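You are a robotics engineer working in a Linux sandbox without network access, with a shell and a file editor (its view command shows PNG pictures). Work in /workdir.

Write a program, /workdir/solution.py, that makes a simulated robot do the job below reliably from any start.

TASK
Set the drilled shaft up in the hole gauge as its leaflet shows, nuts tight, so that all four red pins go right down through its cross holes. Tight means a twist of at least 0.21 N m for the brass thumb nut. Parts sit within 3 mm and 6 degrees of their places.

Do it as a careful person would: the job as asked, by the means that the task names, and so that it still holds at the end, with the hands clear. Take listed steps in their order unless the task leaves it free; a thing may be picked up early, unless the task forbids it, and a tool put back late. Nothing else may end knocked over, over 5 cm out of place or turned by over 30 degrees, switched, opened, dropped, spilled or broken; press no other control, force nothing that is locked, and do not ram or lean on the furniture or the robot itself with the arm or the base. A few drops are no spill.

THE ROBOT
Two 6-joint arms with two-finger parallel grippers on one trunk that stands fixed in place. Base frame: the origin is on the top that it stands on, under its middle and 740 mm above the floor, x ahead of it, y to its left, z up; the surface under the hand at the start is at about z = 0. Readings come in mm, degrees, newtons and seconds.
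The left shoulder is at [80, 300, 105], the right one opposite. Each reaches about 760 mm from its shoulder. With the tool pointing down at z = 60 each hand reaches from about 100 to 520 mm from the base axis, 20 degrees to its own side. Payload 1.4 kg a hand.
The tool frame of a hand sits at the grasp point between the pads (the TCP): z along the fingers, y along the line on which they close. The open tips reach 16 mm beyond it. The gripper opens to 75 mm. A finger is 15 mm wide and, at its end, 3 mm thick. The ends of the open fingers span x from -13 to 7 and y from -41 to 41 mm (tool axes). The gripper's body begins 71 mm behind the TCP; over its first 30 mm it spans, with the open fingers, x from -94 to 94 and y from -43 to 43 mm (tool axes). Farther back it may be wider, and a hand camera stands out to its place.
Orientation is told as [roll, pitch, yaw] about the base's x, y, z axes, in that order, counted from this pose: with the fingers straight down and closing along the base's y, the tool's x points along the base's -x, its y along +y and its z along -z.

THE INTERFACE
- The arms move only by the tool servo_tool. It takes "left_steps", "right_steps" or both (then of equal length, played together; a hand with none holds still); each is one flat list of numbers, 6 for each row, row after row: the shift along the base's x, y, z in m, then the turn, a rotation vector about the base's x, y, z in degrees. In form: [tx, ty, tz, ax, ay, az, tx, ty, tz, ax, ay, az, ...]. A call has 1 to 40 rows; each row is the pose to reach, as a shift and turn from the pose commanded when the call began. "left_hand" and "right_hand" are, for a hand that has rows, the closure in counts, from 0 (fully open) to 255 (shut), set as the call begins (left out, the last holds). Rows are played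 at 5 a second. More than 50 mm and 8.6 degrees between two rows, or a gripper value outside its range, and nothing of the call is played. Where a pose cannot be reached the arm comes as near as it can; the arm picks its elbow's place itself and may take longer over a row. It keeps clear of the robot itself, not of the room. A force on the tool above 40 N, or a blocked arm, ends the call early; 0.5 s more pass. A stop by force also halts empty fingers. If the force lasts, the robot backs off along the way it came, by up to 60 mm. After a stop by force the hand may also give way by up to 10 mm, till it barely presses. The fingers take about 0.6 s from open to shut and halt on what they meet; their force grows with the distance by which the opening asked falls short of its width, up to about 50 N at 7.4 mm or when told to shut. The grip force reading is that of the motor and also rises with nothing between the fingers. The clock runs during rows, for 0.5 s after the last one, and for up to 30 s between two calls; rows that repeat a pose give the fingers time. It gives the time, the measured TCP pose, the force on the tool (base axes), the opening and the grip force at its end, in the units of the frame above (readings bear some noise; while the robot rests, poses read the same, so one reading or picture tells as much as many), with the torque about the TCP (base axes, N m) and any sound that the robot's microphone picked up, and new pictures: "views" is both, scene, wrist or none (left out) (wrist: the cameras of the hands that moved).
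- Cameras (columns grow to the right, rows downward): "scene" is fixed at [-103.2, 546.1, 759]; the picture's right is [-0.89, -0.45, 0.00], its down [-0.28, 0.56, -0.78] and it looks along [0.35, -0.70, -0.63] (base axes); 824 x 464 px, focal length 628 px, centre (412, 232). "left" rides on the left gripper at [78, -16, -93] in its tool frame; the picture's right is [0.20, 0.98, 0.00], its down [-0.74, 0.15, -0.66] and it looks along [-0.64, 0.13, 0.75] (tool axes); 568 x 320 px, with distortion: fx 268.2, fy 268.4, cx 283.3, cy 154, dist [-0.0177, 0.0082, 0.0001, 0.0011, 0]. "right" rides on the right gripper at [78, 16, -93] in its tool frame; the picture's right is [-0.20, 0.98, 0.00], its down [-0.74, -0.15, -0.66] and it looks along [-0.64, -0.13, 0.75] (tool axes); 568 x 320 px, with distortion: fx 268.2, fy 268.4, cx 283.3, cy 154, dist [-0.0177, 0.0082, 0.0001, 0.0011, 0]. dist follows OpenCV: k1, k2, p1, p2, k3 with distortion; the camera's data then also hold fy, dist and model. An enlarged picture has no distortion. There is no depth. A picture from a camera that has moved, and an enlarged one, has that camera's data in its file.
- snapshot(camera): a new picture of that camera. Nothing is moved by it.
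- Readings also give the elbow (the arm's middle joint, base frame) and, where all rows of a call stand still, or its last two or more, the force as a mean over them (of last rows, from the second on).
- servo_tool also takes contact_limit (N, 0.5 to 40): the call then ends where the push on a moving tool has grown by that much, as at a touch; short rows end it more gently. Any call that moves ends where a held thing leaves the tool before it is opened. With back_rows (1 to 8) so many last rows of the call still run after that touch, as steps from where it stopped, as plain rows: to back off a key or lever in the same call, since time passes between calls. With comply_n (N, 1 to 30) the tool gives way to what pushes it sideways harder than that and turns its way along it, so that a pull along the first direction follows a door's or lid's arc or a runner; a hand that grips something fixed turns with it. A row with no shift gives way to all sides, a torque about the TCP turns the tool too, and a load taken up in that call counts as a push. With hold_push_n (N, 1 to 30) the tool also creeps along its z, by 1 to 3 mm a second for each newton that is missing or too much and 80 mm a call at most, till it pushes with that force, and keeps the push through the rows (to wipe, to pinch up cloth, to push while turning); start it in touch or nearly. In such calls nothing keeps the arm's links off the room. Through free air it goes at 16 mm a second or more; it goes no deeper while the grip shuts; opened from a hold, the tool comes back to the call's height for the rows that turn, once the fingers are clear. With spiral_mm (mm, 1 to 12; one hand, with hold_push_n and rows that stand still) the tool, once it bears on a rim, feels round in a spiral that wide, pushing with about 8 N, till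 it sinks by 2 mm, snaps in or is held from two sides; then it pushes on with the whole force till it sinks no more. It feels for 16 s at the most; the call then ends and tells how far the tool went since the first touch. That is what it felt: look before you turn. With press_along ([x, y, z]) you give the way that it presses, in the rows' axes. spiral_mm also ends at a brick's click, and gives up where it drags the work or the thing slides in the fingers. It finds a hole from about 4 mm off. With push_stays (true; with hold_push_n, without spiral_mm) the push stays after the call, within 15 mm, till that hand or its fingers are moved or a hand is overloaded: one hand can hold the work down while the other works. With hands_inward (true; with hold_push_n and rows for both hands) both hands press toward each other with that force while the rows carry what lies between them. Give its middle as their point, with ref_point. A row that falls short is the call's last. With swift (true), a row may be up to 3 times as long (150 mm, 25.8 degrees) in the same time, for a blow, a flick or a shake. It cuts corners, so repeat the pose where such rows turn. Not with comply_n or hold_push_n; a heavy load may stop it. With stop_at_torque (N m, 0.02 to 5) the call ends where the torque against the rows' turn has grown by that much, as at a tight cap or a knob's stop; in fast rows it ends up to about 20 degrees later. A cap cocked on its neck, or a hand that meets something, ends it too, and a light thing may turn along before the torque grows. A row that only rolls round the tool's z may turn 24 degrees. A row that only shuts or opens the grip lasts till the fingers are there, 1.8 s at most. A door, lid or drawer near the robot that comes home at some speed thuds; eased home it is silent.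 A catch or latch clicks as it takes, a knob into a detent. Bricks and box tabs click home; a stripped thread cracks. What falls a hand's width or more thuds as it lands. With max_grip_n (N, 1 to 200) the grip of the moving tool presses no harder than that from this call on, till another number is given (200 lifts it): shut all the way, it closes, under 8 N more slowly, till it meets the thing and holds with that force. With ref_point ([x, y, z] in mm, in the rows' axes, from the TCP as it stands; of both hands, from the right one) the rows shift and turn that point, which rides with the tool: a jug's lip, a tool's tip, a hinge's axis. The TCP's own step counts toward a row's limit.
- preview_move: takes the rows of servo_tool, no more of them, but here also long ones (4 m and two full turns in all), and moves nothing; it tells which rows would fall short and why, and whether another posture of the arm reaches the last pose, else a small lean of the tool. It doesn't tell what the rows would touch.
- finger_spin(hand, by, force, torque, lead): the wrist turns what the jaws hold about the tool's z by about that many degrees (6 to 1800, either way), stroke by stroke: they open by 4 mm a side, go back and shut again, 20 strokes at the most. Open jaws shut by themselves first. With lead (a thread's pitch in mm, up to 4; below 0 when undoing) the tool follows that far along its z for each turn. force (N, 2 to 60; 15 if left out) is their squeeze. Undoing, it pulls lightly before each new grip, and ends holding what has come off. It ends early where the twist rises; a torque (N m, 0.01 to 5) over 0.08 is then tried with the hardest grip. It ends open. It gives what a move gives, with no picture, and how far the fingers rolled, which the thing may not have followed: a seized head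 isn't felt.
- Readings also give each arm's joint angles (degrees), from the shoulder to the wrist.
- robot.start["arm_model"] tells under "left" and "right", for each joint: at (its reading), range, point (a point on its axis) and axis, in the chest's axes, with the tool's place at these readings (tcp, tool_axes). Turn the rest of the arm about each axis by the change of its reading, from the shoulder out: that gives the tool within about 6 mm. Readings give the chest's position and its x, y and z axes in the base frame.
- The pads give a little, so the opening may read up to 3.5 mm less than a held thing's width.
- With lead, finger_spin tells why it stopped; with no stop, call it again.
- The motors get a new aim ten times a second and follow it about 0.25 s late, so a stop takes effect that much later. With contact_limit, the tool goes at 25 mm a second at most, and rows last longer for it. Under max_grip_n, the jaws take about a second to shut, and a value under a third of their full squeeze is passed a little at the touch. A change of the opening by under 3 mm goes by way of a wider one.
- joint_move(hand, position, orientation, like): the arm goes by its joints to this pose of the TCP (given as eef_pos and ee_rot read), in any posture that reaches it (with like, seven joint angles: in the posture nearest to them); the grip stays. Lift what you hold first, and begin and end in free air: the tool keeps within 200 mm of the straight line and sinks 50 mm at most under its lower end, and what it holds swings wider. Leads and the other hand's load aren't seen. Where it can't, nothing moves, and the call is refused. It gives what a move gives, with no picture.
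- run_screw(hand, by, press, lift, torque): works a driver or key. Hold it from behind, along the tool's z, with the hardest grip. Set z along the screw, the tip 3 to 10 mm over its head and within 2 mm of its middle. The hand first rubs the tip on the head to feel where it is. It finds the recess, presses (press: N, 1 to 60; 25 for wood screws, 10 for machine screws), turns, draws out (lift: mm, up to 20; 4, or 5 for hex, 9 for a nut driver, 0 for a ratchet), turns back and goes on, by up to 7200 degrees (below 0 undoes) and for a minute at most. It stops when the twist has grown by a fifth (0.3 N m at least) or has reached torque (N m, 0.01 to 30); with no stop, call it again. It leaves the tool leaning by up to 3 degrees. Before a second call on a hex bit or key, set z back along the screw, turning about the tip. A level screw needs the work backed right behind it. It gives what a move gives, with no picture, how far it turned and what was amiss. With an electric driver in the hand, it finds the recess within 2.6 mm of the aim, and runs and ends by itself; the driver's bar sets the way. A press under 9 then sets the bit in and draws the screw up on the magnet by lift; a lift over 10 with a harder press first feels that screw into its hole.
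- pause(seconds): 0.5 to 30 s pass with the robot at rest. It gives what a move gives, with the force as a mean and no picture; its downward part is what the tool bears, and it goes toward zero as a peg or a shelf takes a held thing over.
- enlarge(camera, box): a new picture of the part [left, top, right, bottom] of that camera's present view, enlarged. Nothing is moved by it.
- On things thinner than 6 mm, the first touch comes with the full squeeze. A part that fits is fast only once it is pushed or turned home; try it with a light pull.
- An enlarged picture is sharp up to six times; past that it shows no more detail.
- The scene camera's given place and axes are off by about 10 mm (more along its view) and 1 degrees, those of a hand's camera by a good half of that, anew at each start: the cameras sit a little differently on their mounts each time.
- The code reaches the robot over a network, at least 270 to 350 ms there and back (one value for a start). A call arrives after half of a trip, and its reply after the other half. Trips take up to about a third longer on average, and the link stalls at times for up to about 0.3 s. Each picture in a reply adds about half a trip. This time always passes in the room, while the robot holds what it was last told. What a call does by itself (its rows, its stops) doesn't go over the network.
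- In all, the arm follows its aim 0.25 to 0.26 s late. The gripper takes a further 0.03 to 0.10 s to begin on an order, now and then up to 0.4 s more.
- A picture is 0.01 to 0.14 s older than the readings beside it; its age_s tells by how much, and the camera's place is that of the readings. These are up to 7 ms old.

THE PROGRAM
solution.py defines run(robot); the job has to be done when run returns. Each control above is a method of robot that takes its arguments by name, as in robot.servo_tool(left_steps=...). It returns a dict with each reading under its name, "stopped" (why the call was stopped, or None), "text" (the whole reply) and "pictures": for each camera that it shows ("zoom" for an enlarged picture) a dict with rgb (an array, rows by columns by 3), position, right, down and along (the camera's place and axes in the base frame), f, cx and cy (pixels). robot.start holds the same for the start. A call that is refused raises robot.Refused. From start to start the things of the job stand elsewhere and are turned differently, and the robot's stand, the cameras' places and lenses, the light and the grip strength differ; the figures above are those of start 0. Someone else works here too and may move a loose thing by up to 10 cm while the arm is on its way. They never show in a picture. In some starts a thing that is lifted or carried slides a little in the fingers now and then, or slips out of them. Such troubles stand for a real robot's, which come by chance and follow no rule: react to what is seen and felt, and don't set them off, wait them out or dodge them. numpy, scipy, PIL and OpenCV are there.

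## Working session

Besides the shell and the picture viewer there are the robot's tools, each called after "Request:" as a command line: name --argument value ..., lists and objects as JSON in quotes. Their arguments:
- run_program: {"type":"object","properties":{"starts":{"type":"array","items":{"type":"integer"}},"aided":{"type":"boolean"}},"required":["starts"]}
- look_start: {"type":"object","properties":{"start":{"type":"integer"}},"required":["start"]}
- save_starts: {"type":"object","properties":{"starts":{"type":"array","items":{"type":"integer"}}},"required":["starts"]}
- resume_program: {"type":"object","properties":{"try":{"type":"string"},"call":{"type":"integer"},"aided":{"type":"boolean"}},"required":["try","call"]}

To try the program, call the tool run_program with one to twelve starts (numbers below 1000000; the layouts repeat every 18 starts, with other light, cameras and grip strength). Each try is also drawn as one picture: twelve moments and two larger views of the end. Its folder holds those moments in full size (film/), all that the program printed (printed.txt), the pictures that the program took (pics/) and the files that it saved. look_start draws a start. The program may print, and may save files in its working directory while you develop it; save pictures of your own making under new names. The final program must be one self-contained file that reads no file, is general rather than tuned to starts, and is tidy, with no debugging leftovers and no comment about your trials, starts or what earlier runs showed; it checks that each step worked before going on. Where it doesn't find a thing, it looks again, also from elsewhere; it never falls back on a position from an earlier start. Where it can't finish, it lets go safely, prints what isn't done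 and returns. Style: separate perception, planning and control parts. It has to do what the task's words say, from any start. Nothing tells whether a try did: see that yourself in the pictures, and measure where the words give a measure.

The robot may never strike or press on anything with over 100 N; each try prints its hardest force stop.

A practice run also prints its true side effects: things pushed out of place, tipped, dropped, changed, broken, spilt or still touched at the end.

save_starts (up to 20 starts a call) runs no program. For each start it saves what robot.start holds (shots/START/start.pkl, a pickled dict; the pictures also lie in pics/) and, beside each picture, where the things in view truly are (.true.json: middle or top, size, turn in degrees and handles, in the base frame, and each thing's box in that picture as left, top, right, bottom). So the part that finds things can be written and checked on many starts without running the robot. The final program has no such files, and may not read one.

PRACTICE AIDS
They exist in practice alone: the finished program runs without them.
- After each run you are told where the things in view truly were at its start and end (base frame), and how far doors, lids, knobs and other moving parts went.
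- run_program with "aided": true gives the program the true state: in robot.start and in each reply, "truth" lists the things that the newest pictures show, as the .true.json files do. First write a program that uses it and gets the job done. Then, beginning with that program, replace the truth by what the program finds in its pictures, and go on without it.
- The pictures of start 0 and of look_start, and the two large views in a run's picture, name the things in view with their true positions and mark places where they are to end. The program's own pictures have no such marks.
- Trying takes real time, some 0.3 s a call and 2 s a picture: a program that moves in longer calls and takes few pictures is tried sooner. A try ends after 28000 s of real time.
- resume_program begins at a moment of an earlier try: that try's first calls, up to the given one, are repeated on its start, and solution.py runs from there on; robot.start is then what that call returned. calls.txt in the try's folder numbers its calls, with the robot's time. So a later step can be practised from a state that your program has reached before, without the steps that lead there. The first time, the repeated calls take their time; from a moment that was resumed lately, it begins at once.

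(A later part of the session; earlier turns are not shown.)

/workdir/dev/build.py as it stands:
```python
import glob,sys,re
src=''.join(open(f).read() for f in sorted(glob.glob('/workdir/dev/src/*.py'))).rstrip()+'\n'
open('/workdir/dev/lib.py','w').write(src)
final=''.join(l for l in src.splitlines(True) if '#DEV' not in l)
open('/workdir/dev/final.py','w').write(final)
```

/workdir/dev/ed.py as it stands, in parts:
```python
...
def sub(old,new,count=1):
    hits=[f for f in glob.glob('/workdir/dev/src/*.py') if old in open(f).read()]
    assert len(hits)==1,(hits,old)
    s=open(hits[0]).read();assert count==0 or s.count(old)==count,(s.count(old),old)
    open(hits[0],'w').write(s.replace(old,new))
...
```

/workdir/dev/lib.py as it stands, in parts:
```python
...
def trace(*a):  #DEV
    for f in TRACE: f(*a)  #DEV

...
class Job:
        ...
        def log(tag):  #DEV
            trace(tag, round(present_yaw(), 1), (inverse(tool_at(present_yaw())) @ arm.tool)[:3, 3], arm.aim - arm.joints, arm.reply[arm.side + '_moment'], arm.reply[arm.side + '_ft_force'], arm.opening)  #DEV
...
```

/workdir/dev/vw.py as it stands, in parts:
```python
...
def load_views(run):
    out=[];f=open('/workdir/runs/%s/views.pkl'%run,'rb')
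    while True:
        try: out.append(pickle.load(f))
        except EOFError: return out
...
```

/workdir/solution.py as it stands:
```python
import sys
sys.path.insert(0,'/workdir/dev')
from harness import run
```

```bash
cd /workdir/dev/src; sed -n 251,500p 70_job.py; cat ../harness.py; cat ../vw.py; cat ../ed.py
```

```text
            view = arm.view()
            self.sight_load(arm, view)
            frame = self.sight_gauge(view, frame)
            trace('sight', seat, carry(inverse(frame) @ self.bench.held.pose, seat.feelers) - carry(goal, seat.feelers) + short * Z, inverse(frame) @ arm.model.tool(arm.aim) @ arm.load, arm)  #DEV
            return misfit(seat, inverse(frame) @ self.bench.held.pose)

        def line_up():
            for allowed in (0.7, 0.85, 1, 1.2, 1.5, 2, 3):
                arm.settle(tool_at(seat.entry + HOVER), look=True)
                aside, height = sight()
                if aside < allowed:
                    return height
            raise Trouble("the %s cannot be lined up" % seat.name)

        def lower(height):
            stirs = 0
            while True:
                aimed = max(height - 10, floor - 3.5)
                arm.glide(tool_at(aimed), 1.5, look=True)
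                height = sight()[1]
                stalled = height > aimed + 4.5
                if (height < floor + 1.5 and aimed < floor - 1) or (stalled and stirs == 2):
                    return height
                if stalled:
                    stirs += 1
                    arm.stir(tool_at(height - 2.5), 2 + 1.5 * stirs)

        self.travel(arm, arm.reach(tool_at(seat.entry + HOVER + 8)), look=True)
        sight()
        for _ in range(4):
            height = lower(line_up())
            if height < floor + 3:
                return self.let_go(arm, hold.opening)
            if abs(height - seat.entry) < 3.5:
                # The part bears on the seat's mouth, so the pictures misjudge its distance by what it seems off that.
                line = carry(inverse(frame), arm.model.camera(arm.joints)[:3, 3]) - seat.pose[:3, 3]
                seat = seat._replace(pose=shifted(seat.pose, (height - seat.entry) * line / line[2]))
            arm.glide(tool_at(seat.entry + HOVER + 2), 3, look=True)
            sight()
        raise Trouble("the %s does not go into its seat" % seat.name)

    def inspect(self, seat, thing=None, view=None):
        """Finds out what stands in a seat, where a thing was left, and notes it; gives whether anything does."""
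        bench, shunned = self.bench, []
        target = carry(bench.frame @ seat.pose, seat.kind.middle)
        bench.loose = [other for other in bench.loose if other is not thing]
        bench.mark(seat, False)
        for _ in range(3):
            if view is None:
                view, sight = self.look_at(self.nearest_arm(target), [target], 190, shunned)
                shunned += [sight] if view else []
            frame = view and bench.sight_gauge(view, bench.frame, seat)
            place = None if frame is None else bench.sight_seat(view, frame, seat)
            if place is not None:
                if seat.kind is not NUT and np.all(np.less(misfit(seat, place), HOME)):
                    bench.mark(seat, True)
                else:
                    bench.loose.append(Thing(seat.kind, bench.frame @ place))
                return True
            view = None
        return False

    def tighten(self, seat, nut):
        """Turns a nut that sits on its stud down, stroke by stroke, until it bears the wanted twist."""
        bench, frame = self.bench, self.bench.frame
        side, first, last = plan_strokes(self.models, bench, seat)
        trace('strokes', side, first, last)  #DEV
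        if first - last < 40:
            raise Trouble("no hand can turn the %s" % seat.name)
        arm, heights, wanted = self.arms[side], [], NUT_TORQUE[0]

        def sight():
            nonlocal frame
            view = arm.view()
            frame = self.sight_gauge(view, frame)
            place = bench.sight_seat(view, frame, seat)
            if place is None:
                raise Trouble("the %s is not seen on its stud" % seat.name)
            nut.pose = bench.frame @ place
            return misfit(seat, place)[1]

        self.turn_to(arm, nut_tool(frame, seat, first, 0))
        self.travel(arm, arm.reach(nut_tool(frame, seat, first, 40)), opening=NUT_OPENING, look=True)
        height = sight()
        arm.settle(nut_tool(frame, seat, first, height + 18))
        window = 1 + 900 // (first - last)
        while len(heights) <= window or heights[-1] < heights[-1 - window] - 1:
            for _ in range(3):
                arm.glide(nut_tool(frame, seat, first, height), 3, 1.8, 5, look=True)
                height = sight()
                miss = (inverse(arm.tool) @ nut_tool(frame, seat, first, height))[:3, 3]
                trace('miss', miss)  #DEV
                if np.all(np.abs(miss) < (2, 2, 1.5)):
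                    break
            heights.append(height)
            arm.grip(0)
            if abs(arm.opening - NUT.grips[0].width) > 4:
                raise Trouble("the fingers did not close on the %s" % seat.name)
            yaw, twist = self.stroke(arm, lambda yaw: nut_tool(frame, seat, yaw, height - 1 + THREAD_PITCH * (yaw - first) / 360),
                                     first, last, wanted)
            arm.glide(arm.tool, 2, 0.0, 0)
            arm.grip(NUT_OPENING)
            if twist >= wanted and height < 3:
                arm.back_off(look=True)
                if sight() < HOME[1]:
                    self.errand = None
                    bench.loose.remove(nut)
                    return bench.mark(seat, True)
            if twist:
                wanted = max(wanted - 0.03, NUT_TORQUE[1])
            yaws = np.linspace(yaw, first, 2 + int((first - yaw) / 16))[1:]
            arm.play([arm.reach(nut_tool(frame, seat, angle, height + 1.5)) for angle in yaws], swift=True)
        raise Trouble("the %s does not go down its stud" % seat.name)

    def stroke(self, arm, tool_at, first, last, wanted):
        """Turns a gripped nut from one yaw toward another; gives the yaw reached and the twist that it bore."""
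        def present_yaw():
            return first - (heading(tool_at(first)[:3, 0]) - heading(arm.tool[:3, 0]) + 60) % 360 + 60

        def log(tag):  #DEV
            trace(tag, round(present_yaw(), 1), (inverse(tool_at(present_yaw())) @ arm.tool)[:3, 3], arm.aim - arm.joints, arm.reply[arm.side + '_moment'], arm.reply[arm.side + '_ft_force'], arm.opening)  #DEV
        try:
            arm.play([arm.reach(tool_at(yaw)) for yaw in np.arange(first, last, -6)[1:]], stop_at_torque=0.2)
            log('turned')  #DEV
            return present_yaw(), 0
        except Stopped:
            log('resisted')  #DEV
        twists = [0, 0, 0]
        for yaw in np.arange(present_yaw(), last, -3)[1:24]:
            arm.play([arm.reach(tool_at(yaw))] * 2)
            log('twist')  #DEV
            twists = sorted(twists + [arm.reply[arm.side + "_moment"][2]])[-3:]
            if np.mean(twists) >= wanted:
                break
        return present_yaw(), np.mean(twists)

    # ---- The steps, and what is done when one goes wrong

    def advance(self, seats):
        """Does the next thing toward filling one of some like seats."""
        bench, kind = self.bench, seats[0].kind
        for seat in seats if kind is NUT else ():
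            nut = occupant(bench, seat)
            if nut and misfit(seat, bench.in_gauge(nut))[1] < ON_STUD:
                return self.tighten(seat, nut)
        if not self.find(seats):
            return
        trace('plan', self)  #DEV
        move = plan_move(self.models, bench, seats)
        trace('move', seats[0], move)  #DEV
        if move is None:
            for thing in bench.spares(kind):
                bench.lose(thing, thing.middle, True)
            raise Trouble("no hand can bring in the %s" % kind.name)
        if not self.pick(move):
            self.errand = None
            return
        arm, self.errand = self.arms[move.side], move.put.pose @ move.grip.tool
        if move.seat is None:
            return self.set_down(arm, move.put)
        thing = self.insert(arm, move.seat, move.put)
        if not self.inspect(move.seat, thing, arm.view()):
            bench.lose(thing, thing.middle, True)

    def recover(self):
        """Frees the hand after a step has gone wrong, and notes what has become of its load."""
        arm, bench, thing = self.active, self.bench, self.bench.held
        if self.errand is None:
            return
        gripped = thing is not None and arm.opening > self.move.grip.width - 5
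        if gripped or thing is None:
            arm.model.setbacks.append(self.errand)
        if gripped:
            arm.rise(max(0, BAR_LEVEL + 35 - carry(arm.tool @ arm.load, thing.kind.shape.corners)[:, 2].min()))
            hold = plan_put_aside(arm.model, bench, Grip(inverse(arm.load), self.move.grip.width, 0), self.move.take.pose[:3, :3])
            if hold:
                self.errand = hold.pose @ inverse(arm.load)
                return self.set_down(arm, hold)
        if thing:
            thing.pose = arm.tool @ arm.load
            bench.held = arm.load = None
        self.errand = None
        arm.grip(min(arm.opening + 16, OPEN))
        try:
            arm.back_off()
        finally:
            if thing:
                self.trace_fall(thing)

    def trace_fall(self, thing):
        """Notes a part that has left the hand; one that fell by the gauge may be in its seat, or have hit the shaft."""
        bench, seat = self.bench, self.move.seat
        if not (seat and misfit(seat, bench.in_gauge(thing))[0] < 15 and self.inspect(seat)):
            bench.lose(thing, thing.middle, True)
        if thing.kind is BAR and norm(bench.in_gauge(thing)[:2, 3]) < 220:
            self.recheck(STEPS[1])

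    def recheck(self, seats):
        for seat in seats:
            if seat.name in self.bench.seated and not self.inspect(seat):
                self.bench.lose(Thing(seat.kind, pose()), carry(self.bench.frame, seat.pose[:3, 3]), True)

    def fill(self):
        """Works at the first step that has empty seats until none is left."""
        troubled, tries = False, Counter()
        while troubled or self.undone():
            empty = self.undone() or SEATS[-1:]
            seats = [seat for seat in empty if seat.kind is empty[0].kind]
            tries[seats[0].name] += 1
            if tries[seats[0].name] > 30:
                raise Deadlock("too many tries at the " + seats[0].name)
            try:
                self.recover() if troubled else self.advance(seats)
                troubled = False
            except Trouble as trouble:
                print("Trying again:", trouble)
                trace('TROUBLE', str(trouble))  #DEV
                troubled = True

    def assemble(self):
        self.fill()
        self.recheck(STEPS[-1])
        self.fill()

    def withdraw(self):
        """Puts down what is held and takes the hands clear."""
        for _ in range(3):
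            try:
                if self.bench:
                    self.recover()
                return self.park()
            except Trouble as trouble:
                print("While taking the hands clear:", trouble)

    def undone(self):
        return [seat for seat in SEATS if not (self.bench and seat.name in self.bench.seated)]


def run(robot):
    job = Job(robot)
    trace('job', job)  #DEV
    try:
        job.prepare()
        job.assemble()
    except (Trouble, Deadlock) as reason:
        print("Stopping:", reason)
    job.withdraw()
    undone = ", ".join(seat.name for seat in job.undone())
    print("Not done: " + undone if undone else "The shaft is set up, with all four pins down.")
"""dev harness: runs lib with tracing into log.txt and overlay jpgs"""
from dbg import *
import sys,lib,os,time,traceback,copy
class Log:
    def __init__(s,robot): s.f=open('log.txt','a');s.n=0;s.plays=[];s.job=None;s.robot=robot;s.clock=0;s.t0=time.time();os.makedirs('ov',exist_ok=True)
    def w(s,*a): print('%4.0f'%s.clock,*a,file=s.f,flush=True)
    def pic(s,tag,view,items):
        s.n+=1;back=inverse(view.camera);it=[(sh,back@T) for sh,T in items];cv=[(view.fingers,inverse(view.model.mount),0)]
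        ps=[view.pictures[0]]
        if len(view.pictures)>1 and items:
            c=carry(it[0][1],it[0][0].corners.mean(0));ps.append(min(view.pictures[:0:-1],key=lambda p:norm(p.project(c)-p.size/2)))
        ims=[draw(p,it,1,cv) for p in ps];h=max(i.shape[0] for i in ims)
        cv2.imwrite('ov/%03d.jpg'%s.n,np.hstack([np.pad(i,((0,h-i.shape[0]),(0,0),(0,0))) for i in ims])[...,::-1],[1,92]);return '#%d'%s.n
    def dump(s,tag,k,view,fit,guess):
        ps=[]
        for p in view.pictures[:1]+view.pictures[1:][-2:]:
            q=copy.copy(p);q.rgb=cv2.imencode('.jpg',p.rgb.astype(np.uint8),[1,97,cv2.IMWRITE_JPEG_SAMPLING_FACTOR,cv2.IMWRITE_JPEG_SAMPLING_FACTOR_444])[1];ps.append(q)
        b=s.job.bench
        with open('views.pkl','ab') as f: pickle.dump(dict(n=s.n,tag=tag,kind=getattr(k,'name','gauge'),pics=ps,model=view.model,joints=view.joints,opening=s.job.arms[view.model.side].opening,pose=fit.pose,score=fit.score,guess=guess,frame=b.frame,seated=list(b.seated),loose=[(t.kind.name,t.pose) for t in b.loose]),f)
    def __call__(s,tag,*a):
        r1=lambda x:np.round(np.asarray(x,float),1).tolist()
        if tag=='job': s.job=a[0]
        elif tag=='play':
            arm=a[0];s.clock=arm.reply['clock'];s.plays.append((s.clock,arm.side,a[1],sys._getframe(3).f_code.co_name,sys._getframe(4).f_code.co_name,arm.aim,arm.joints,arm.load is not None))
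            if arm.reply['stopped']: s.w('STOP',arm.side,arm.reply['stopped'],arm.opening,r1(arm.tool[:3,3]))
        elif tag=='spin':
            arm=a[0];s.clock=arm.reply['clock'];s.w('spin',a[1],'|',arm.reply['stopped'],'|',[l for l in arm.reply['text'].split('\n') if not l.startswith(('left_','right_','chest','clock'))],r1(arm.tool[:3,3]),arm.joints.round(),arm.opening)
        elif tag in('cand','confirm','at grip','load','check','gauge'):
            k,view,fit,x,guess=a;sh=k if tag=='gauge' else k.shape
            p=s.pic(tag,view,[(sh,fit.pose)]) if tag!='confirm' or len(view.pictures)>1 or fit.score<.6 else ''
            if p and tag!='gauge' or fit.score<.75 and tag=='gauge': s.dump(tag,k,view,fit,guess)
            s.w('   ',tag,getattr(k,'name',''),'s%.2f v%.2f'%(fit.score,fit.seen),r1(fit.pose[:3,3]) if tag in('cand','confirm') else '',r1(x) if tag!='cand' else round(x,2),p)
        elif tag=='sight':
            seat,m,cmd,arm=a;s.w('  sight',seat.name,r1(m),'cmd',r1(cmd[:3,3]-seat.pose[:3,3]),'F',arm.reply[arm.side+'_ft_force'],'w',arm.opening)
        elif tag=='search':
            side,t,view,b=a;s.w('search',side,r1(t),{k.name:b.missing(k) for k in LOOSE_KINDS if b.missing(k)},s.pic(tag,view,[(t.kind.shape,t.pose) for t in b.loose]) if view else None)
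        elif tag=='plan':
            try:
                j=copy.copy(s.job.__dict__);j['move']=None;j['arms']={h:{k:v for k,v in x.__dict__.items() if k not in('robot','reply')} for h,x in s.job.arms.items()};j['active']=s.job.active and s.job.active.side
                P=pickle.Pickler(open('state_%d.pkl'%s.calls,'wb'));K=(BASE,)+LOOSE_KINDS;P.persistent_id=lambda o:K.index(o) if isinstance(o,Kind) else None;P.dump(j)
            except Exception as e: s.w('nopickle',e)
        elif tag=='move':
            seat,m=a;seat=m and m.seat or seat
            tl=lambda h:angle_between((h.pose@m.grip.tool)[:3,2],-Z)*(1 if (h.pose@m.grip.tool)[2,0]>-.05 else -1)
            s.w('MOVE call',s.calls,'real %.0f'%(time.time()-s.t0),seat.name,m and '%s c%.0f from %s tilt %.0f>%.0f open %.0f>%.0f w%.0f %s'%(m.side,m.cost,m.thing.pose[:3,3].round(),tl(m.take),tl(m.put),m.take.opening,m.put.opening,m.grip.width,'short %.0f'%(m.put.pose[2,3]-seat.pose[2,3]) if m.seat else 'relay %s'%m.put.pose[:3,3].round()))
        elif tag=='calibrated': m,f,n,mis=a;s.w('calibrated',m.side,n,'%.2f'%mis,'frame',r1(f[:3,3]),'%.1f'%heading(f[:3,0]),'off',r1(m.offsets),'mount',r1(as_move(inverse(MOUNTS[m.side])@m.mount)))
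        elif tag=='route':
            if a[0]<-6 or a[1]>1: s.w('   route %.0f'%a[0],a[1])
        else: s.w(tag,*[r1(x) if isinstance(x,np.ndarray) else x for x in a])
class Calls:
    def __init__(s,robot,log): s._r=robot;s._l=log;log.calls=0
    def __getattr__(s,k):
        v=getattr(s._r,k)
        if k in('start','Refused'): return v
        def f(**kw): s._l.calls+=1;return v(**kw)
        return f
def load_state(f):
    U=pickle.Unpickler(open(f,'rb'));U.persistent_load=lambda i:((BASE,)+LOOSE_KINDS)[i];st=U.load()
    for h,m in st['models'].items(): m.bounds=ArmModel(h).bounds
    b=st['bench']
    if not hasattr(b,'outskirts'): n=Bench(b.frame);b.outskirts,b.cells,b.unseen,b.hints=n.outskirts,n.cells,n.unseen,[]
    return st
def arm_drops(log):
    f='/workdir/dev/drops.txt';todo=open(f).read().split() if os.path.exists(f) else [];follow=lib.Arm.follow;rng=np.random.default_rng()
    def dropping(arm,legs,pace=40,**o):
        name=arm.load is not None and log.job.bench.held.kind.name.replace(' ','_')
        if name not in todo: return follow(arm,legs,pace,**o)
        todo.remove(name);legs=[[arm.aim]+list(legs[0])]+list(legs[1:]);P=[j for leg in legs for j in arm.timed(leg,pace)]
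        n=max(1,int(len(P)*rng.uniform(.15,.9)));arm.play(P[:n]);log.w('DROP',name,(arm.tool@arm.load)[:3,3].round())
        arm.play((P[n:]+P[-1:]*2)[:2],opening=arm.opening+10);arm.grip(0);raise Stopped('emulated slip')
    lib.Arm.follow=dropping
def run(robot,body=None):
    log=Log(robot);lib.TRACE.append(log);arm_drops(log)
    try: (body or lib.run)(Calls(robot,log))
    except Exception as e: log.w('EXC',traceback.format_exc()[-900:]);print('EXC',repr(e))
    pickle.dump(log.plays,open('plays.pkl','wb'))
    log.w('END real %.0f cpu %.0f'%(time.time()-log.t0,time.process_time()))
    if log.job and log.job.bench: print('seated',len(log.job.bench.seated),'clock',log.clock)
def restore(robot,f):
    class R:
        start=None
        def __getattr__(s,k): return getattr(robot,k)
    r=R();r.start=robot.pause(seconds=.5);st=load_state(f);job=Job.__new__(Job);arms={}
    for h,d in st['arms'].items():
        a=Arm.__new__(Arm);a.lead=np.zeros(3);a.astray=False;a.__dict__.update(d);a.robot=robot;a._take(r.start);arms[h]=a
    job.__dict__.update(st);job.arms=arms;job.active=arms.get(st['active']);trace('job',job);return job
def resume(f,then=None):
    def body(robot):
        job=restore(robot,f);robot._l.calls+=int(f.split('_')[-1][:-4])
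        if then: return then(job)
        job.assemble();job.withdraw();print("undone",len(job.undone()))
    return lambda robot: run(robot,body)
from harness import *
def load_views(run):
    out=[];f=open('/workdir/runs/%s/views.pkl'%run,'rb')
    while True:
        try: out.append(pickle.load(f))
        except EOFError: return out
KN={k.name:k for k in LOOSE_KINDS}
def mk(d):
    ps=[]
    for p in d['pics']:
        q=copy.copy(p);q.rgb=cv2.imdecode(p.rgb,1).astype(np.float32);ps.append(q)
    v=View(ps[0],d['model'],d['joints'],d['opening'],None);v.pictures=ps;v.zoom=lambda *a:None
    b=Bench(d['frame'])
    for s in SEATS:
        if s.name in d['seated']: b.mark(s,True)
    b.loose=[Thing(KN[n],p) for n,p in d['loose']]
    return v,b
import glob
def sub(old,new,count=1):
    hits=[f for f in glob.glob('/workdir/dev/src/*.py') if old in open(f).read()]
    assert len(hits)==1,(hits,old)
    s=open(hits[0]).read();assert count==0 or s.count(old)==count,(s.count(old),old)
    open(hits[0],'w').write(s.replace(old,new))
def between(a,b,new):
    hits=[f for f in glob.glob('/workdir/dev/src/*.py') if a in open(f).read()]
    assert len(hits)==1,(hits,a)
    s=open(hits[0]).read();assert s.count(a)==1,a;i=s.index(a);j=s.index(b,i+len(a)) if b else len(s)
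    open(hits[0],'w').write(s[:i]+new+s[j:])
```

```bash
cd /workdir/dev; python3 build.py; cp -r src src_027; cp final.py ../solution.py; cd ..; python3 -c "import solution"; wc solution.py
```

```text
  2308  14336 114500 solution.pyTraceback (most recent call last):
  File "<string>", line 1, in <module>
    import solution
  File "/workdir/solution.py", line 2192
    twists = [0, 0, 0]
    ^^^^^^
IndentationError: expected an indented block after 'except' statement on line 2191
```

Request:
run_program --starts '[100,101]'

```text
start 100: the program crashed; ended at 0 s after 0 calls; force stops 0; side effects: none; picture: runs/028_start100/film.png
truly, at the start (base frame, mm): vee block middle [185.0, -234.0, 15.0], turned 62.0 degrees; vee block middle [279.0, -306.0, 15.0], turned -49.0 degrees; drilled shaft middle [415.0, 121.0, 21.0], turned -85.0 degrees; gauge bar middle [422.0, -131.0, 6.0], turned -96.0 degrees; check pin middle [117.0, 87.0, 7.0], turned -150.0 degrees; check pin middle [361.0, 234.0, 7.0], turned -172.0 degrees; check pin middle [324.0, 188.0, 30.0], turned 86.0 degrees; brass thumb nut middle [268.0, -202.0, 8.0], turned -88.0 degrees; brass thumb nut middle [342.0, -257.0, 8.0], turned 89.0 degrees; long pillar middle [382.0, 306.0, 52.0], turned 90.0 degrees; thumb nut middle [322.0, 306.0, 16.0], turned 90.0 degrees; roller shaft middle [382.0, 418.0, 75.0], turned 90.0 degrees; pin holder middle [304.0, 211.0, 18.0], turned -94.0 degrees; kitting board middle [292.0, 362.0, 17.0], turned -90.0 degrees; toothed pulley middle [322.0, 418.0, 15.0], turned 90.0 degrees; feed roller middle [262.0, 362.0, 19.0], turned 90.0 degrees
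truly, at the end (base frame, mm): vee block middle [185.0, -234.0, 15.0], turned 62.0 degrees; vee block middle [279.0, -306.0, 15.0], turned -49.0 degrees; drilled shaft middle [415.0, 121.0, 21.0], turned -85.0 degrees; gauge bar middle [422.0, -131.0, 6.0], turned -96.0 degrees; check pin middle [117.0, 87.0, 7.0], turned -150.0 degrees; check pin middle [361.0, 234.0, 7.0], turned -172.0 degrees; check pin middle [324.0, 188.0, 30.0], turned 86.0 degrees; brass thumb nut middle [268.0, -202.0, 8.0], turned -88.0 degrees; brass thumb nut middle [342.0, -257.0, 8.0], turned 89.0 degrees; long pillar middle [382.0, 306.0, 52.0], turned 90.0 degrees; thumb nut middle [322.0, 306.0, 16.0], turned 90.0 degrees; roller shaft middle [382.0, 418.0, 75.0], turned 90.0 degrees; pin holder middle [304.0, 211.0, 18.0], turned -94.0 degrees; kitting board middle [292.0, 362.0, 17.0], turned -90.0 degrees; toothed pulley middle [322.0, 418.0, 15.0], turned 90.0 degrees; feed roller middle [262.0, 362.0, 19.0], turned 90.0 degrees
Traceback (most recent call last):
  File "solution.py", line 2192
    twists = [0, 0, 0]
    ^^^^^^
IndentationError: expected an indented block after 'except' statement on line 2191

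start 101: the program crashed; ended at 0 s after 0 calls; force stops 0; side effects: none; picture: runs/028_start101/film.png
truly, at the start (base frame, mm): vee block middle [159.0, -168.0, 15.0], turned -79.0 degrees; vee block middle [193.0, -325.0, 15.0], turned 65.0 degrees; drilled shaft middle [450.0, 94.0, 21.0], turned -89.0 degrees; gauge bar middle [434.0, -146.0, 6.0], turned 80.0 degrees; check pin middle [279.0, 176.0, 30.0], turned 63.0 degrees; check pin middle [318.0, 156.0, 30.0], turned 63.0 degrees; check pin middle [259.0, 137.0, 30.0], turned 63.0 degrees; check pin middle [383.0, 51.0, 7.0], turned 51.0 degrees; brass thumb nut middle [240.0, -221.0, 8.0], turned 164.0 degrees; brass thumb nut middle [310.0, -228.0, 8.0], turned 129.0 degrees; long pillar middle [382.0, 256.0, 52.0], turned 90.0 degrees; roller shaft middle [382.0, 368.0, 75.0], turned 90.0 degrees; toothed pulley middle [322.0, 368.0, 15.0], turned 90.0 degrees; kitting board middle [292.0, 312.0, 17.0], turned -90.0 degrees; feed roller middle [262.0, 312.0, 19.0], turned 90.0 degrees; short sleeve middle [262.0, 368.0, 23.0], turned 90.0 degrees
truly, at the end (base frame, mm): vee block middle [159.0, -168.0, 15.0], turned -79.0 degrees; vee block middle [193.0, -325.0, 15.0], turned 65.0 degrees; drilled shaft middle [450.0, 94.0, 21.0], turned -89.0 degrees; gauge bar middle [434.0, -146.0, 6.0], turned 80.0 degrees; check pin middle [279.0, 176.0, 30.0], turned 63.0 degrees; check pin middle [318.0, 156.0, 30.0], turned 63.0 degrees; check pin middle [259.0, 137.0, 30.0], turned 63.0 degrees; check pin middle [383.0, 51.0, 7.0], turned 51.0 degrees; brass thumb nut middle [240.0, -221.0, 8.0], turned 164.0 degrees; brass thumb nut middle [310.0, -228.0, 8.0], turned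 129.0 degrees; long pillar middle [382.0, 256.0, 52.0], turned 90.0 degrees; roller shaft middle [382.0, 368.0, 75.0], turned 90.0 degrees; toothed pulley middle [322.0, 368.0, 15.0], turned 90.0 degrees; kitting board middle [292.0, 312.0, 17.0], turned -90.0 degrees; feed roller middle [262.0, 312.0, 19.0], turned 90.0 degrees; short sleeve middle [262.0, 368.0, 23.0], turned 90.0 degrees
Traceback (most recent call last):
  File "solution.py", line 2192
    twists = [0, 0, 0]
    ^^^^^^
IndentationError: expected an indented block after 'except' statement on line 2191
```

```bash
cd /workdir/dev; python3 - <<'E'
from ed import *
sub("""            log('resisted')  #DEV
        twists = [0, 0, 0]
""","""            log('resisted')  #DEV
            twists = [0, 0, 0]
""")
E
cat >> build.py <<'E'
compile(final,'final.py','exec');compile(src,'lib.py','exec')
assert 'trace(' not in final and 'TRACE' not in final and ' log(' not in final
E
python3 build.py && cp final.py ../solution.py; cd ..; python3 -c "import solution; print('ok')"; python3 -m pyflakes solution.py 2>&1 | head
```

```text
ok
python3.13: No module named pyflakes
```

Request:
run_program --starts '[100,101]'

```text
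start 100: the program ran to its end; ended at 1493 s after 554 calls; force stops 0; side effects: none; picture: runs/029_start100/film.png
truly, at the start (base frame, mm): vee block middle [185.0, -234.0, 15.0], turned 62.0 degrees; vee block middle [279.0, -306.0, 15.0], turned -49.0 degrees; drilled shaft middle [415.0, 121.0, 21.0], turned -85.0 degrees; gauge bar middle [422.0, -131.0, 6.0], turned -96.0 degrees; check pin middle [117.0, 87.0, 7.0], turned -150.0 degrees; check pin middle [361.0, 234.0, 7.0], turned -172.0 degrees; check pin middle [324.0, 188.0, 30.0], turned 86.0 degrees; brass thumb nut middle [268.0, -202.0, 8.0], turned -88.0 degrees; brass thumb nut middle [342.0, -257.0, 8.0], turned 89.0 degrees; long pillar middle [382.0, 306.0, 52.0], turned 90.0 degrees; thumb nut middle [322.0, 306.0, 16.0], turned 90.0 degrees; roller shaft middle [382.0, 418.0, 75.0], turned 90.0 degrees; pin holder middle [304.0, 211.0, 18.0], turned -94.0 degrees; kitting board middle [292.0, 362.0, 17.0], turned -90.0 degrees; toothed pulley middle [322.0, 418.0, 15.0], turned 90.0 degrees; feed roller middle [262.0, 362.0, 19.0], turned 90.0 degrees
truly, at the end (base frame, mm): vee block middle [287.0, -71.0, 33.0], turned 90.0 degrees; vee block middle [286.0, 51.0, 33.0], turned 90.0 degrees; gauge bar middle [287.0, -10.0, 59.0], turned -90.0 degrees; check pin middle [287.0, -49.0, 60.0], turned 93.0 degrees; check pin middle [287.0, -23.0, 60.0], turned 75.0 degrees; check pin middle [286.0, 29.0, 60.0], turned 10.0 degrees; check pin middle [287.0, 3.0, 60.0], turned -4.0 degrees; brass thumb nut middle [286.0, -111.0, 73.0], turned -56.0 degrees; brass thumb nut middle [286.0, 91.0, 73.0], turned 125.0 degrees; roller shaft middle [382.0, 418.0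, 75.0], turned 90.0 degrees; short sleeve middle [262.0, 418.0, 23.0], turned 90.0 degrees; toothed pulley middle [322.0, 418.0, 15.0], turned 90.0 degrees; bronze bush middle [202.0, 418.0, 17.0], turned 90.0 degrees; feed roller middle [262.0, 362.0, 19.0], turned 90.0 degrees; kitting board middle [292.0, 362.0, 17.0], turned -90.0 degrees; feed unit base middle [261.0, 560.0, 63.0], turned -90.0 degrees
The shaft is set up, with all four pins down.

start 101: the program ran to its end; ended at 1424 s after 531 calls; force stops 0; side effects: none; picture: runs/029_start101/film.png
truly, at the start (base frame, mm): vee block middle [159.0, -168.0, 15.0], turned -79.0 degrees; vee block middle [193.0, -325.0, 15.0], turned 65.0 degrees; drilled shaft middle [450.0, 94.0, 21.0], turned -89.0 degrees; gauge bar middle [434.0, -146.0, 6.0], turned 80.0 degrees; check pin middle [279.0, 176.0, 30.0], turned 63.0 degrees; check pin middle [318.0, 156.0, 30.0], turned 63.0 degrees; check pin middle [259.0, 137.0, 30.0], turned 63.0 degrees; check pin middle [383.0, 51.0, 7.0], turned 51.0 degrees; brass thumb nut middle [240.0, -221.0, 8.0], turned 164.0 degrees; brass thumb nut middle [310.0, -228.0, 8.0], turned 129.0 degrees; long pillar middle [382.0, 256.0, 52.0], turned 90.0 degrees; roller shaft middle [382.0, 368.0, 75.0], turned 90.0 degrees; toothed pulley middle [322.0, 368.0, 15.0], turned 90.0 degrees; kitting board middle [292.0, 312.0, 17.0], turned -90.0 degrees; feed roller middle [262.0, 312.0, 19.0], turned 90.0 degrees; short sleeve middle [262.0, 368.0, 23.0], turned 90.0 degrees
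truly, at the end (base frame, mm): vee block middle [286.0, -121.0, 33.0], turned -90.0 degrees; vee block middle [287.0, 1.0, 33.0], turned 90.0 degrees; gauge bar middle [286.0, -59.0, 59.0], turned 90.0 degrees; check pin middle [287.0, -99.0, 60.0], turned 78.0 degrees; check pin middle [287.0, -72.0, 60.0], turned 4.0 degrees; check pin middle [287.0, -20.0, 60.0], turned 140.0 degrees; check pin middle [287.0, -46.0, 60.0], turned 95.0 degrees; brass thumb nut middle [287.0, -161.0, 73.0], turned -84.0 degrees; brass thumb nut middle [286.0, 41.0, 73.0], turned -152.0 degrees; roller shaft middle [382.0, 368.0, 75.0], turned 90.0 degrees; short sleeve middle [262.0, 368.0, 23.0], turned 90.0 degrees; toothed pulley middle [322.0, 368.0, 15.0], turned 90.0 degrees; top plate middle [381.0, 510.0, 5.0], turned -90.0 degrees; feed roller middle [262.0, 312.0, 19.0], turned 90.0 degrees; kitting board middle [292.0, 312.0, 17.0], turned -90.0 degrees; feed roller middle [202.0, 312.0, 19.0], turned 90.0 degrees
The shaft is set up, with all four pins down.
```

```bash
cd /workdir/dev; cat > /tmp/a.py <<'E'
from vw import *
V=load_views('027_start52')
for d in V:
    if 150<=d['n']<=200: print(d['n'],d['tag'],d['kind'],round(d['score'],2),d['pose'][:3,3].round(),d['guess'][:3,3].round(),len(d['pics']),d['model'].side,d['seated'])
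E
PYTHONPATH=. python3 /tmp/a.py; cat dbg.py; cat mont.py
```

```text
from lib import *
import pickle,json,glob
np.set_printoptions(precision=2,suppress=True,linewidth=180)
def draw(pic,items,scale=2,covers=()):
    im=cv2.resize(pic.rgb.astype(np.uint8),None,fx=scale,fy=scale,interpolation=cv2.INTER_CUBIC)
    for it in items:
        sh,T=it[:2]; col=it[2] if len(it)>2 else (255,0,255)
        eye=inverse(T)[:3,3];e=sh.edges_from(eye);P=carry(T,e[:,:3]);f=~sh.hides(eye,e[:,:3],-.3)&(P[:,2]>10)
        for c,cp,m in covers:
            b=inverse(cp);f&=~c.hides(b[:3,3],carry(b,P),m)
        for u in (pic.project(P[f])+.5)*scale-.5:
            cv2.circle(im,(int(u[0]*16),int(u[1]*16)),12,col,-1,cv2.LINE_AA,4)
    return im
def show(ims,cols=2,name='a'):
    h=max(i.shape[0] for i in ims);w=max(i.shape[1] for i in ims)
    W=np.zeros((h*((len(ims)+cols-1)//cols),w*cols,3),np.uint8)
    for k,i in enumerate(ims): W[k//cols*h:k//cols*h+i.shape[0],k%cols*w:k%cols*w+i.shape[1]]=i
    cv2.imwrite(f'/workdir/pics/{name}.png',W[...,::-1])
def readpose(d,h): return pose(d[h+'_eef_pos'],Rotation.from_euler('xyz',d[h+'_ee_rot'],degrees=True).as_matrix()@DOWN)
def readq(d,h): return np.array(d[h+'_joint angles'])[[0,1,3,4,5,6]]
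def bundle(build,par,free,obs,iters=4,reach=(2,1,.6,.5),psig=None,verbose=True):
    """obs: list of dict(T,guess,cov,pics,covers,arg)"""
    par=dict(par);par0=dict(par)
    for it in range(iters):
        n=len(free);A=np.diag([1/(psig or {}).get(k,5.)**2 for k in free]);b=-A@np.array([par[k]-par0[k] for k in free]);sc=[];cache={}
        for o in obs:
            arg=o.get('arg')
            if arg not in cache: cache[arg]=(build(par,arg),[build({**par,k:par[k]+1e-4},arg) for k in free])
            sh,shs=cache[arg]
            f=fit_shape(sh,o['guess'],o['cov'],o['pics'],o.get('covers',()),reach,begin=o['T']);o['T']=f.pose;o['fit']=f;sc.append(f.score)
            m=EdgeMatches(sh,f.pose,o['pics'],o.get('covers',()),reach[-1]*(2 if it<iters-2 else 1))
            if m.count<6: continue
            now,J=m.linearise(f.pose);w=np.maximum(.4*m.spans,.8);r,bel=m.weigh(now,w);W=m.weights*bel/w**2
            eye=inverse(f.pose)[:3,3];e0=sh.edges_from(eye)
            D=[]
            for s2 in shs:
                e1=s2.edges_from(eye)
                D.append(np.sum(J[:,:3]*(e1-e0)[m.indices,:3],1)/1e-4 if len(e1)==len(e0) else np.zeros(len(J)))
            D=np.array(D).T;P=np.linalg.inv(o['cov'])
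            H=J.T@(J*W[:,None])+P;g=J.T@(W*r)-P@as_move(inverse(o['guess'])@f.pose);B=D.T@(J*W[:,None])
            A+=D.T@(D*W[:,None])-B@np.linalg.solve(H,B.T);b+=D.T@(W*r)-B@np.linalg.solve(H,g)
        d=np.linalg.solve(A,b)
        for k,x in zip(free,d): par[k]+=float(x)
    if verbose: print('score %.2f'%np.mean(sc),' '.join('%s=%.2f(%.2f)'%(k,par[k],s) for k,s in zip(free,np.sqrt(np.diag(np.linalg.inv(A))))))
    return par
import sys
from PIL import Image,ImageDraw
def mont(files,out,cols=2,scale=1):
    ims=[Image.open(f).convert('RGB') for f in files]
    ims=[i.resize((int(i.width*scale),int(i.height*scale)),Image.LANCZOS) if scale!=1 else i for i in ims]
    w=max(i.width for i in ims);h=max(i.height for i in ims)
    W=Image.new('RGB',(w*cols,h*((len(ims)+cols-1)//cols)))
    for k,i in enumerate(ims):
        W.paste(i,((k%cols)*w,(k//cols)*h)); ImageDraw.Draw(W).text(((k%cols)*w+3,(k//cols)*h+3),files[k].split('/')[-1],fill=(255,0,255))
    W.save(out)
if __name__=='__main__':
    mont(sys.argv[4:],'/workdir/pics/'+sys.argv[1]+'.png',int(sys.argv[2]),float(sys.argv[3]))Traceback (most recent call last):
  File "/tmp/a.py", line 1, in <module>
    from vw import *
  File "/workdir/dev/vw.py", line 1, in <module>
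    from harness import *
  File "/workdir/dev/harness.py", line 2, in <module>
    from dbg import *
  File "/workdir/dev/dbg.py", line 1, in <module>
    from lib import *
  File "/workdir/dev/lib.py", line 11, in <module>
    import cv2
ModuleNotFoundError: No module named 'cv2'
```

```bash
cd /workdir/dev; cp /tmp/a.py t_a.py; python3 t_a.py; cd ../runs/027_start52; python3 /workdir/dev/mont.py a 1 1.2 ov/155.jpg ov/158.jpg ov/177.jpg; ls /workdir/runs | tr '\n' ' '; du -sh /workdir/runs
```

```text
151 check vee block 0.07 [ 285. -203.   17.] [ 285. -203.   18.] 2 right []
153 check vee block 0.12 [ 284. -203.   28.] [ 284. -203.   18.] 2 right []
154 cand vee block 0.38 [ 310. -200.   23.] [ 308. -188.    0.] 2 right []
155 cand vee block 0.34 [ 309. -184.   18.] [ 309. -185.    0.] 3 right []
156 cand vee block 0.14 [ 325. -185.   28.] [ 309. -185.    0.] 3 right []
157 cand vee block 0.33 [ 304. -171.   41.] [ 307. -185.    0.] 3 right []
158 cand vee block 0.29 [ 309. -183.   48.] [ 309. -185.    0.] 3 right []
160 confirm pin 0.6 [376. -76.   7.] [377. -79.   7.] 1 right []
161 confirm shaft 0.46 [ 424. -137.   21.] [ 423. -140.   21.] 1 right []
162 cand vee block 0.21 [ 302. -179.   23.] [ 308. -190.    0.] 2 right []
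163 cand vee block 0.3 [ 308. -182.   18.] [ 307. -185.    0.] 3 right []
164 cand vee block 0.54 [ 310. -199.   29.] [ 307. -188.    0.] 3 right []
165 cand vee block 0.21 [ 317. -180.   41.] [ 307. -183.    0.] 3 right []
166 cand vee block 0.49 [ 307. -185.   48.] [ 307. -185.    0.] 3 right []
168 cand vee block 0.22 [  50. -306.   -0.] [  53. -305.    0.] 2 right []
169 cand vee block 0.25 [  55. -286.   10.] [  56. -303.    0.] 2 right []
170 cand vee block 0.27 [  42. -318.   23.] [  48. -305.    0.] 2 right []
171 cand vee block 0.14 [ 150. -200.   22.] [ 138. -203.    0.] 3 right []
172 cand vee block 0.23 [  55. -308.   30.] [  53. -305.    0.] 3 right []
174 confirm shaft 0.36 [ 424. -139.   21.] [ 423. -140.   21.] 1 right []
176 cand vee block 0.22 [ 285. -185.   23.] [ 306. -183.    0.] 2 right []
177 cand vee block 0.22 [ 308. -186.   18.] [ 307. -185.    0.] 3 right []
178 cand vee block 0.41 [ 312. -200.   28.] [ 307. -185.    0.] 3 right []
179 cand vee block 0.32 [ 290. -194.   41.] [ 307. -188.    0.] 3 right []
180 cand vee block 0.24 [ 307. -185.   48.] [ 307. -185.    0.] 3 right []
183 confirm shaft 0.44 [ 424. -138.   21.] [ 423. -140.   21.] 1 right []
184 cand vee block 0.26 [ 287. -194.   23.] [ 303. -190.    0.] 2 right []
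185 cand vee block 0.39 [ 306. -185.   18.] [ 307. -185.    0.] 3 right []
186 cand vee block 0.28 [ 312. -201.   28.] [ 304. -188.    0.] 3 right []
187 cand vee block 0.26 [ 304. -167.   41.] [ 307. -183.    0.] 3 right []
188 cand vee block 0.29 [ 307. -184.   48.] [ 307. -185.    0.] 3 right []
190 confirm pin 0.59 [376. -78.   7.] [377. -79.   7.] 1 right []
191 cand vee block 0.2 [ 353. -178.   -0.] [ 353. -178.    0.] 2 right []
192 cand vee block 0.27 [ 376. -179.   11.] [ 356. -178.    0.] 2 right []
193 cand vee block 0.28 [ 302. -170.   23.] [ 313. -185.    0.] 3 right []
194 cand vee block 0.21 [ 354. -192.   23.] [ 346. -178.    0.] 3 right []
195 cand vee block 0.26 [ 355. -179.   30.] [ 353. -178.    0.] 3 right []
196 cand vee block 0.2 [ 308. -183.   18.] [ 307. -185.    0.] 3 right []
197 cand vee block 0.27 [ 318. -167.   28.] [ 312. -185.    0.] 3 right []
198 cand vee block 0.33 [ 303. -171.   41.] [ 302. -185.    0.] 3 right []
199 cand vee block 0.17 [ 309. -182.   48.] [ 307. -185.    0.] 3 right []
002_start11 003_start11 004_start11 005_start0 005_start11 005_start12 005_start4 006_start11 006_start4 007_start11 007_start3 008_start11 008_start3 009_start12 009_start14 009_start17 009_start5 009_start7 009_start8 010_start4 011_start0 011_start12 011_start4 012_start4 013_start0 013_start12 013_start16 013_start4 013_start5 013_start7 014_start3 014_start5 015_start0 015_start12 015_start20 015_start22 015_start23 015_start34 016_start4 017_start1 017_start12 017_start20 017_start23 018_start23 019_start0 020_start38 020_start42 020_start45 020_start46 020_start49 020_start51 021_start38 022_start36 022_start37 022_start39 022_start40 022_start41 022_start64 023_start37 024_start37 025_start37 026_start37 027_start43 027_start44 027_start47 027_start48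 027_start50 027_start52 027_start53 027_start55 028_start100 028_start101 029_start100 029_start101 6.6G	/workdir/runs
```

View /workdir/pics/a.png

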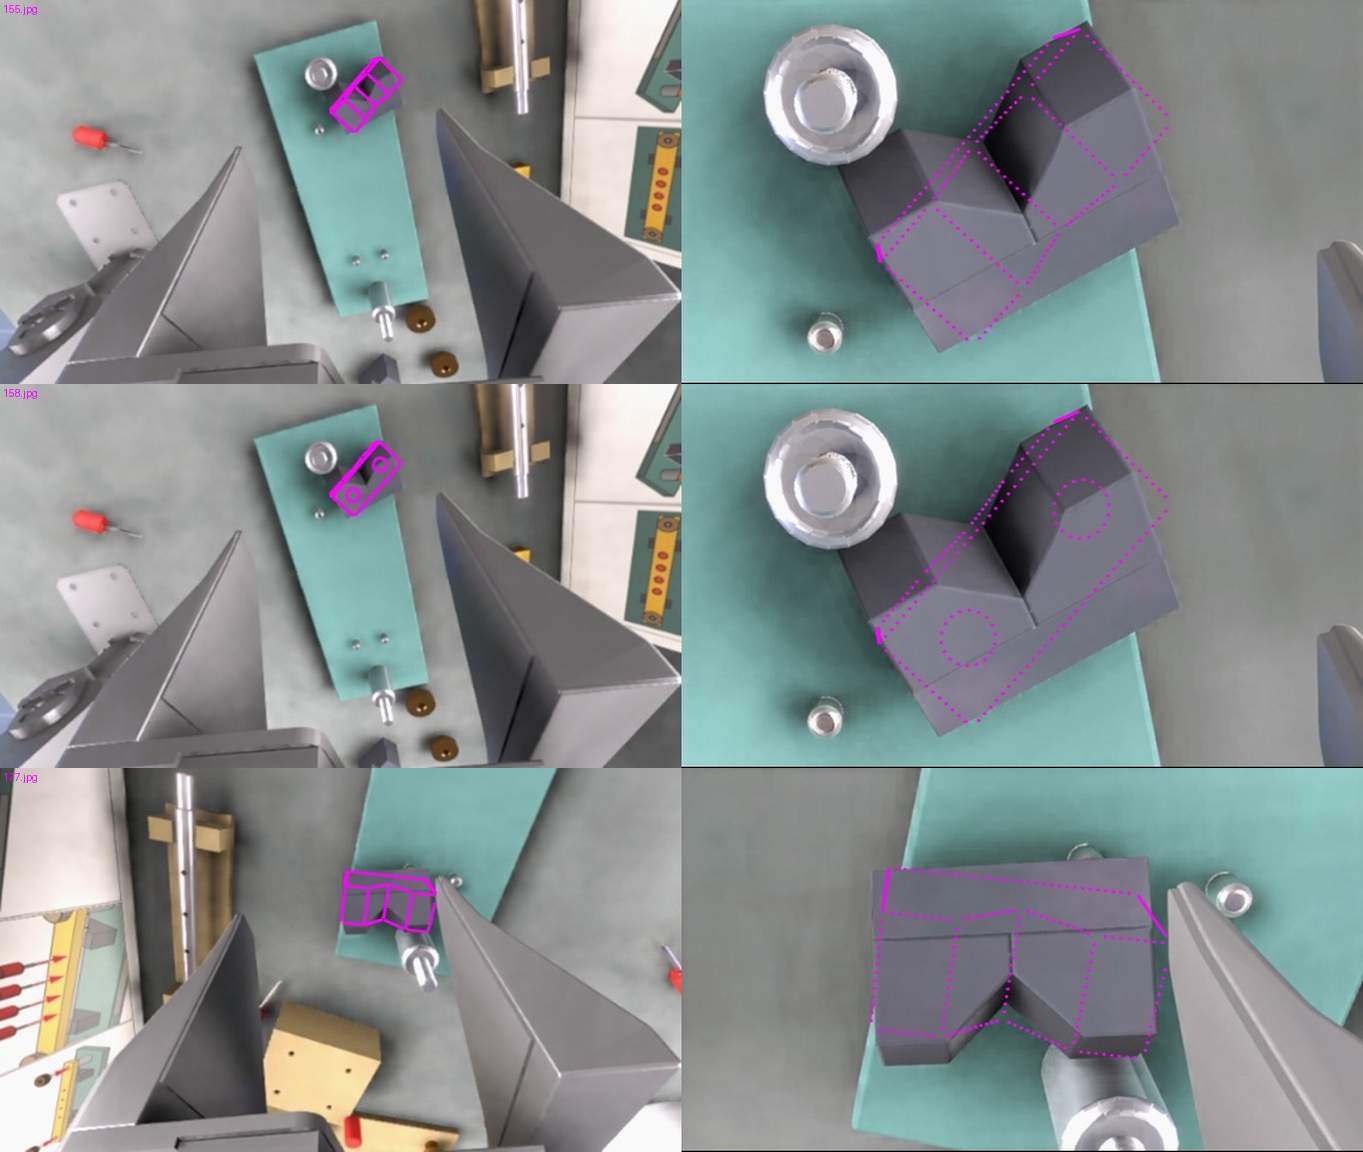

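```bash
cd /workdir/runs; for r in 020_* 022_* 027_*; do echo "== $r $(grep -c MOVE $r/log.txt) moves, $(tail -1 $r/log.txt)"; grep -E "TROUBLE" $r/log.txt | cut -c1-110 | awk '{k=$0; sub(/^ *[0-9]+ /,"",k); if(k==p){n++} else {if(n>0)print "     x" n+1; n=0; print}; p=k}' | head -14; done; df -h /workdir | tail -1
```

```text
== 020_start38 13 moves, 1662 END real 1110 cpu 134
 907 TROUBLE the thumb nut 2 does not go into its seat
== 020_start42 15 moves, 1837 END real 1248 cpu 189
 489 TROUBLE the thumb nut is not seen between the fingers
 962 TROUBLE the thumb nut 2 does not go into its seat
1382 TROUBLE the left arm was stopped in row 10 (left hand): the held thing left the tool; the commanded pose 
== 020_start45 11 moves, 1846 END real 1189 cpu 195
== 020_start46 0 moves,   75 END real 32 cpu 6
== 020_start49 10 moves, 1377 END real 873 cpu 84
== 020_start51 15 moves, 2374 END real 1601 cpu 357
 384 TROUBLE the shaft cannot be lined up
 387 TROUBLE the left arm fell short of a pose
 463 TROUBLE the shaft is not seen in the hand
 603 TROUBLE the shaft is not seen between the fingers
1640 TROUBLE the thumb nut 2 does not go into its seat
== 022_start36 14 moves, 1480 END real 1016 cpu 131
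== 022_start37 29 moves, 2448 END real 1551 cpu 396
 899 TROUBLE the shaft is not seen between the fingers
 964 TROUBLE the fingers did not close on the shaft
== 022_start39 12 moves, 1519 END real 1027 cpu 157
== 022_start40 10 moves, 1356 END real 882 cpu 89
== 022_start41 15 moves, 1765 END real 1154 cpu 169
 915 TROUBLE the thumb nut 2 does not go into its seat
== 022_start64 12 moves, 1374 END real 948 cpu 131
== 027_start43 13 moves, 1536 END real 1105 cpu 128
 263 TROUBLE the left arm was stopped in row 8 (left hand): the held thing left the tool; the commanded pose i
== 027_start44 15 moves, 1486 END real 1076 cpu 139
1099 TROUBLE the left arm fell short of a pose
     x2
1336 TROUBLE no hand can bring in the pin
== 027_start47 23 moves, 2115 END real 1505 cpu 215
 273 TROUBLE the right arm was stopped in row 38 (right hand): the held thing left the tool; the commanded pos
 555 TROUBLE the vee block 1 does not go into its seat
 610 TROUBLE the right arm was stopped in row 8 (right hand): the held thing left the tool; the commanded pose
 654 TROUBLE the right arm was stopped in row 17 (right hand): the held thing left the tool; the commanded pos
 761 TROUBLE the right arm was stopped in row 12 (right hand): the held thing left the tool; the commanded pos
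== 027_start48 10 moves, 1558 END real 1179 cpu 156
== 027_start50 14 moves, 1643 END real 1211 cpu 161
 248 TROUBLE the right arm was stopped in row 10 (right hand): the held thing left the tool; the commanded pos
== 027_start52 6 moves, 1571 END real 1283 cpu 487
 320 TROUBLE the right arm was stopped in row 40 (right hand): the held thing left the tool; the commanded pos
 588 TROUBLE the vee block 1 does not go into its seat
 699 TROUBLE the right arm was stopped in row 15 (right hand): the held thing left the tool; the commanded pos
 915 TROUBLE view the right arm fell short of a pose
1093 TROUBLE view the left arm finds no free way
     x64
1495 TROUBLE view the left arm fell short of a pose
     x6
1528 TROUBLE view the right arm fell short of a pose
== 027_start53 12 moves, 1537 END real 1184 cpu 157
== 027_start55 14 moves, 1539 END real 1110 cpu 160
 295 TROUBLE the right arm was stopped in row 38 (right hand): the held thing left the tool; the commanded pos
 400 TROUBLE the fingers do not get round the shaft
 848 TROUBLE the right arm was stopped in row 1 (right hand): the held thing left the tool; the commanded pose
/dev/vda        252G  8.2G   73G  11% /
```

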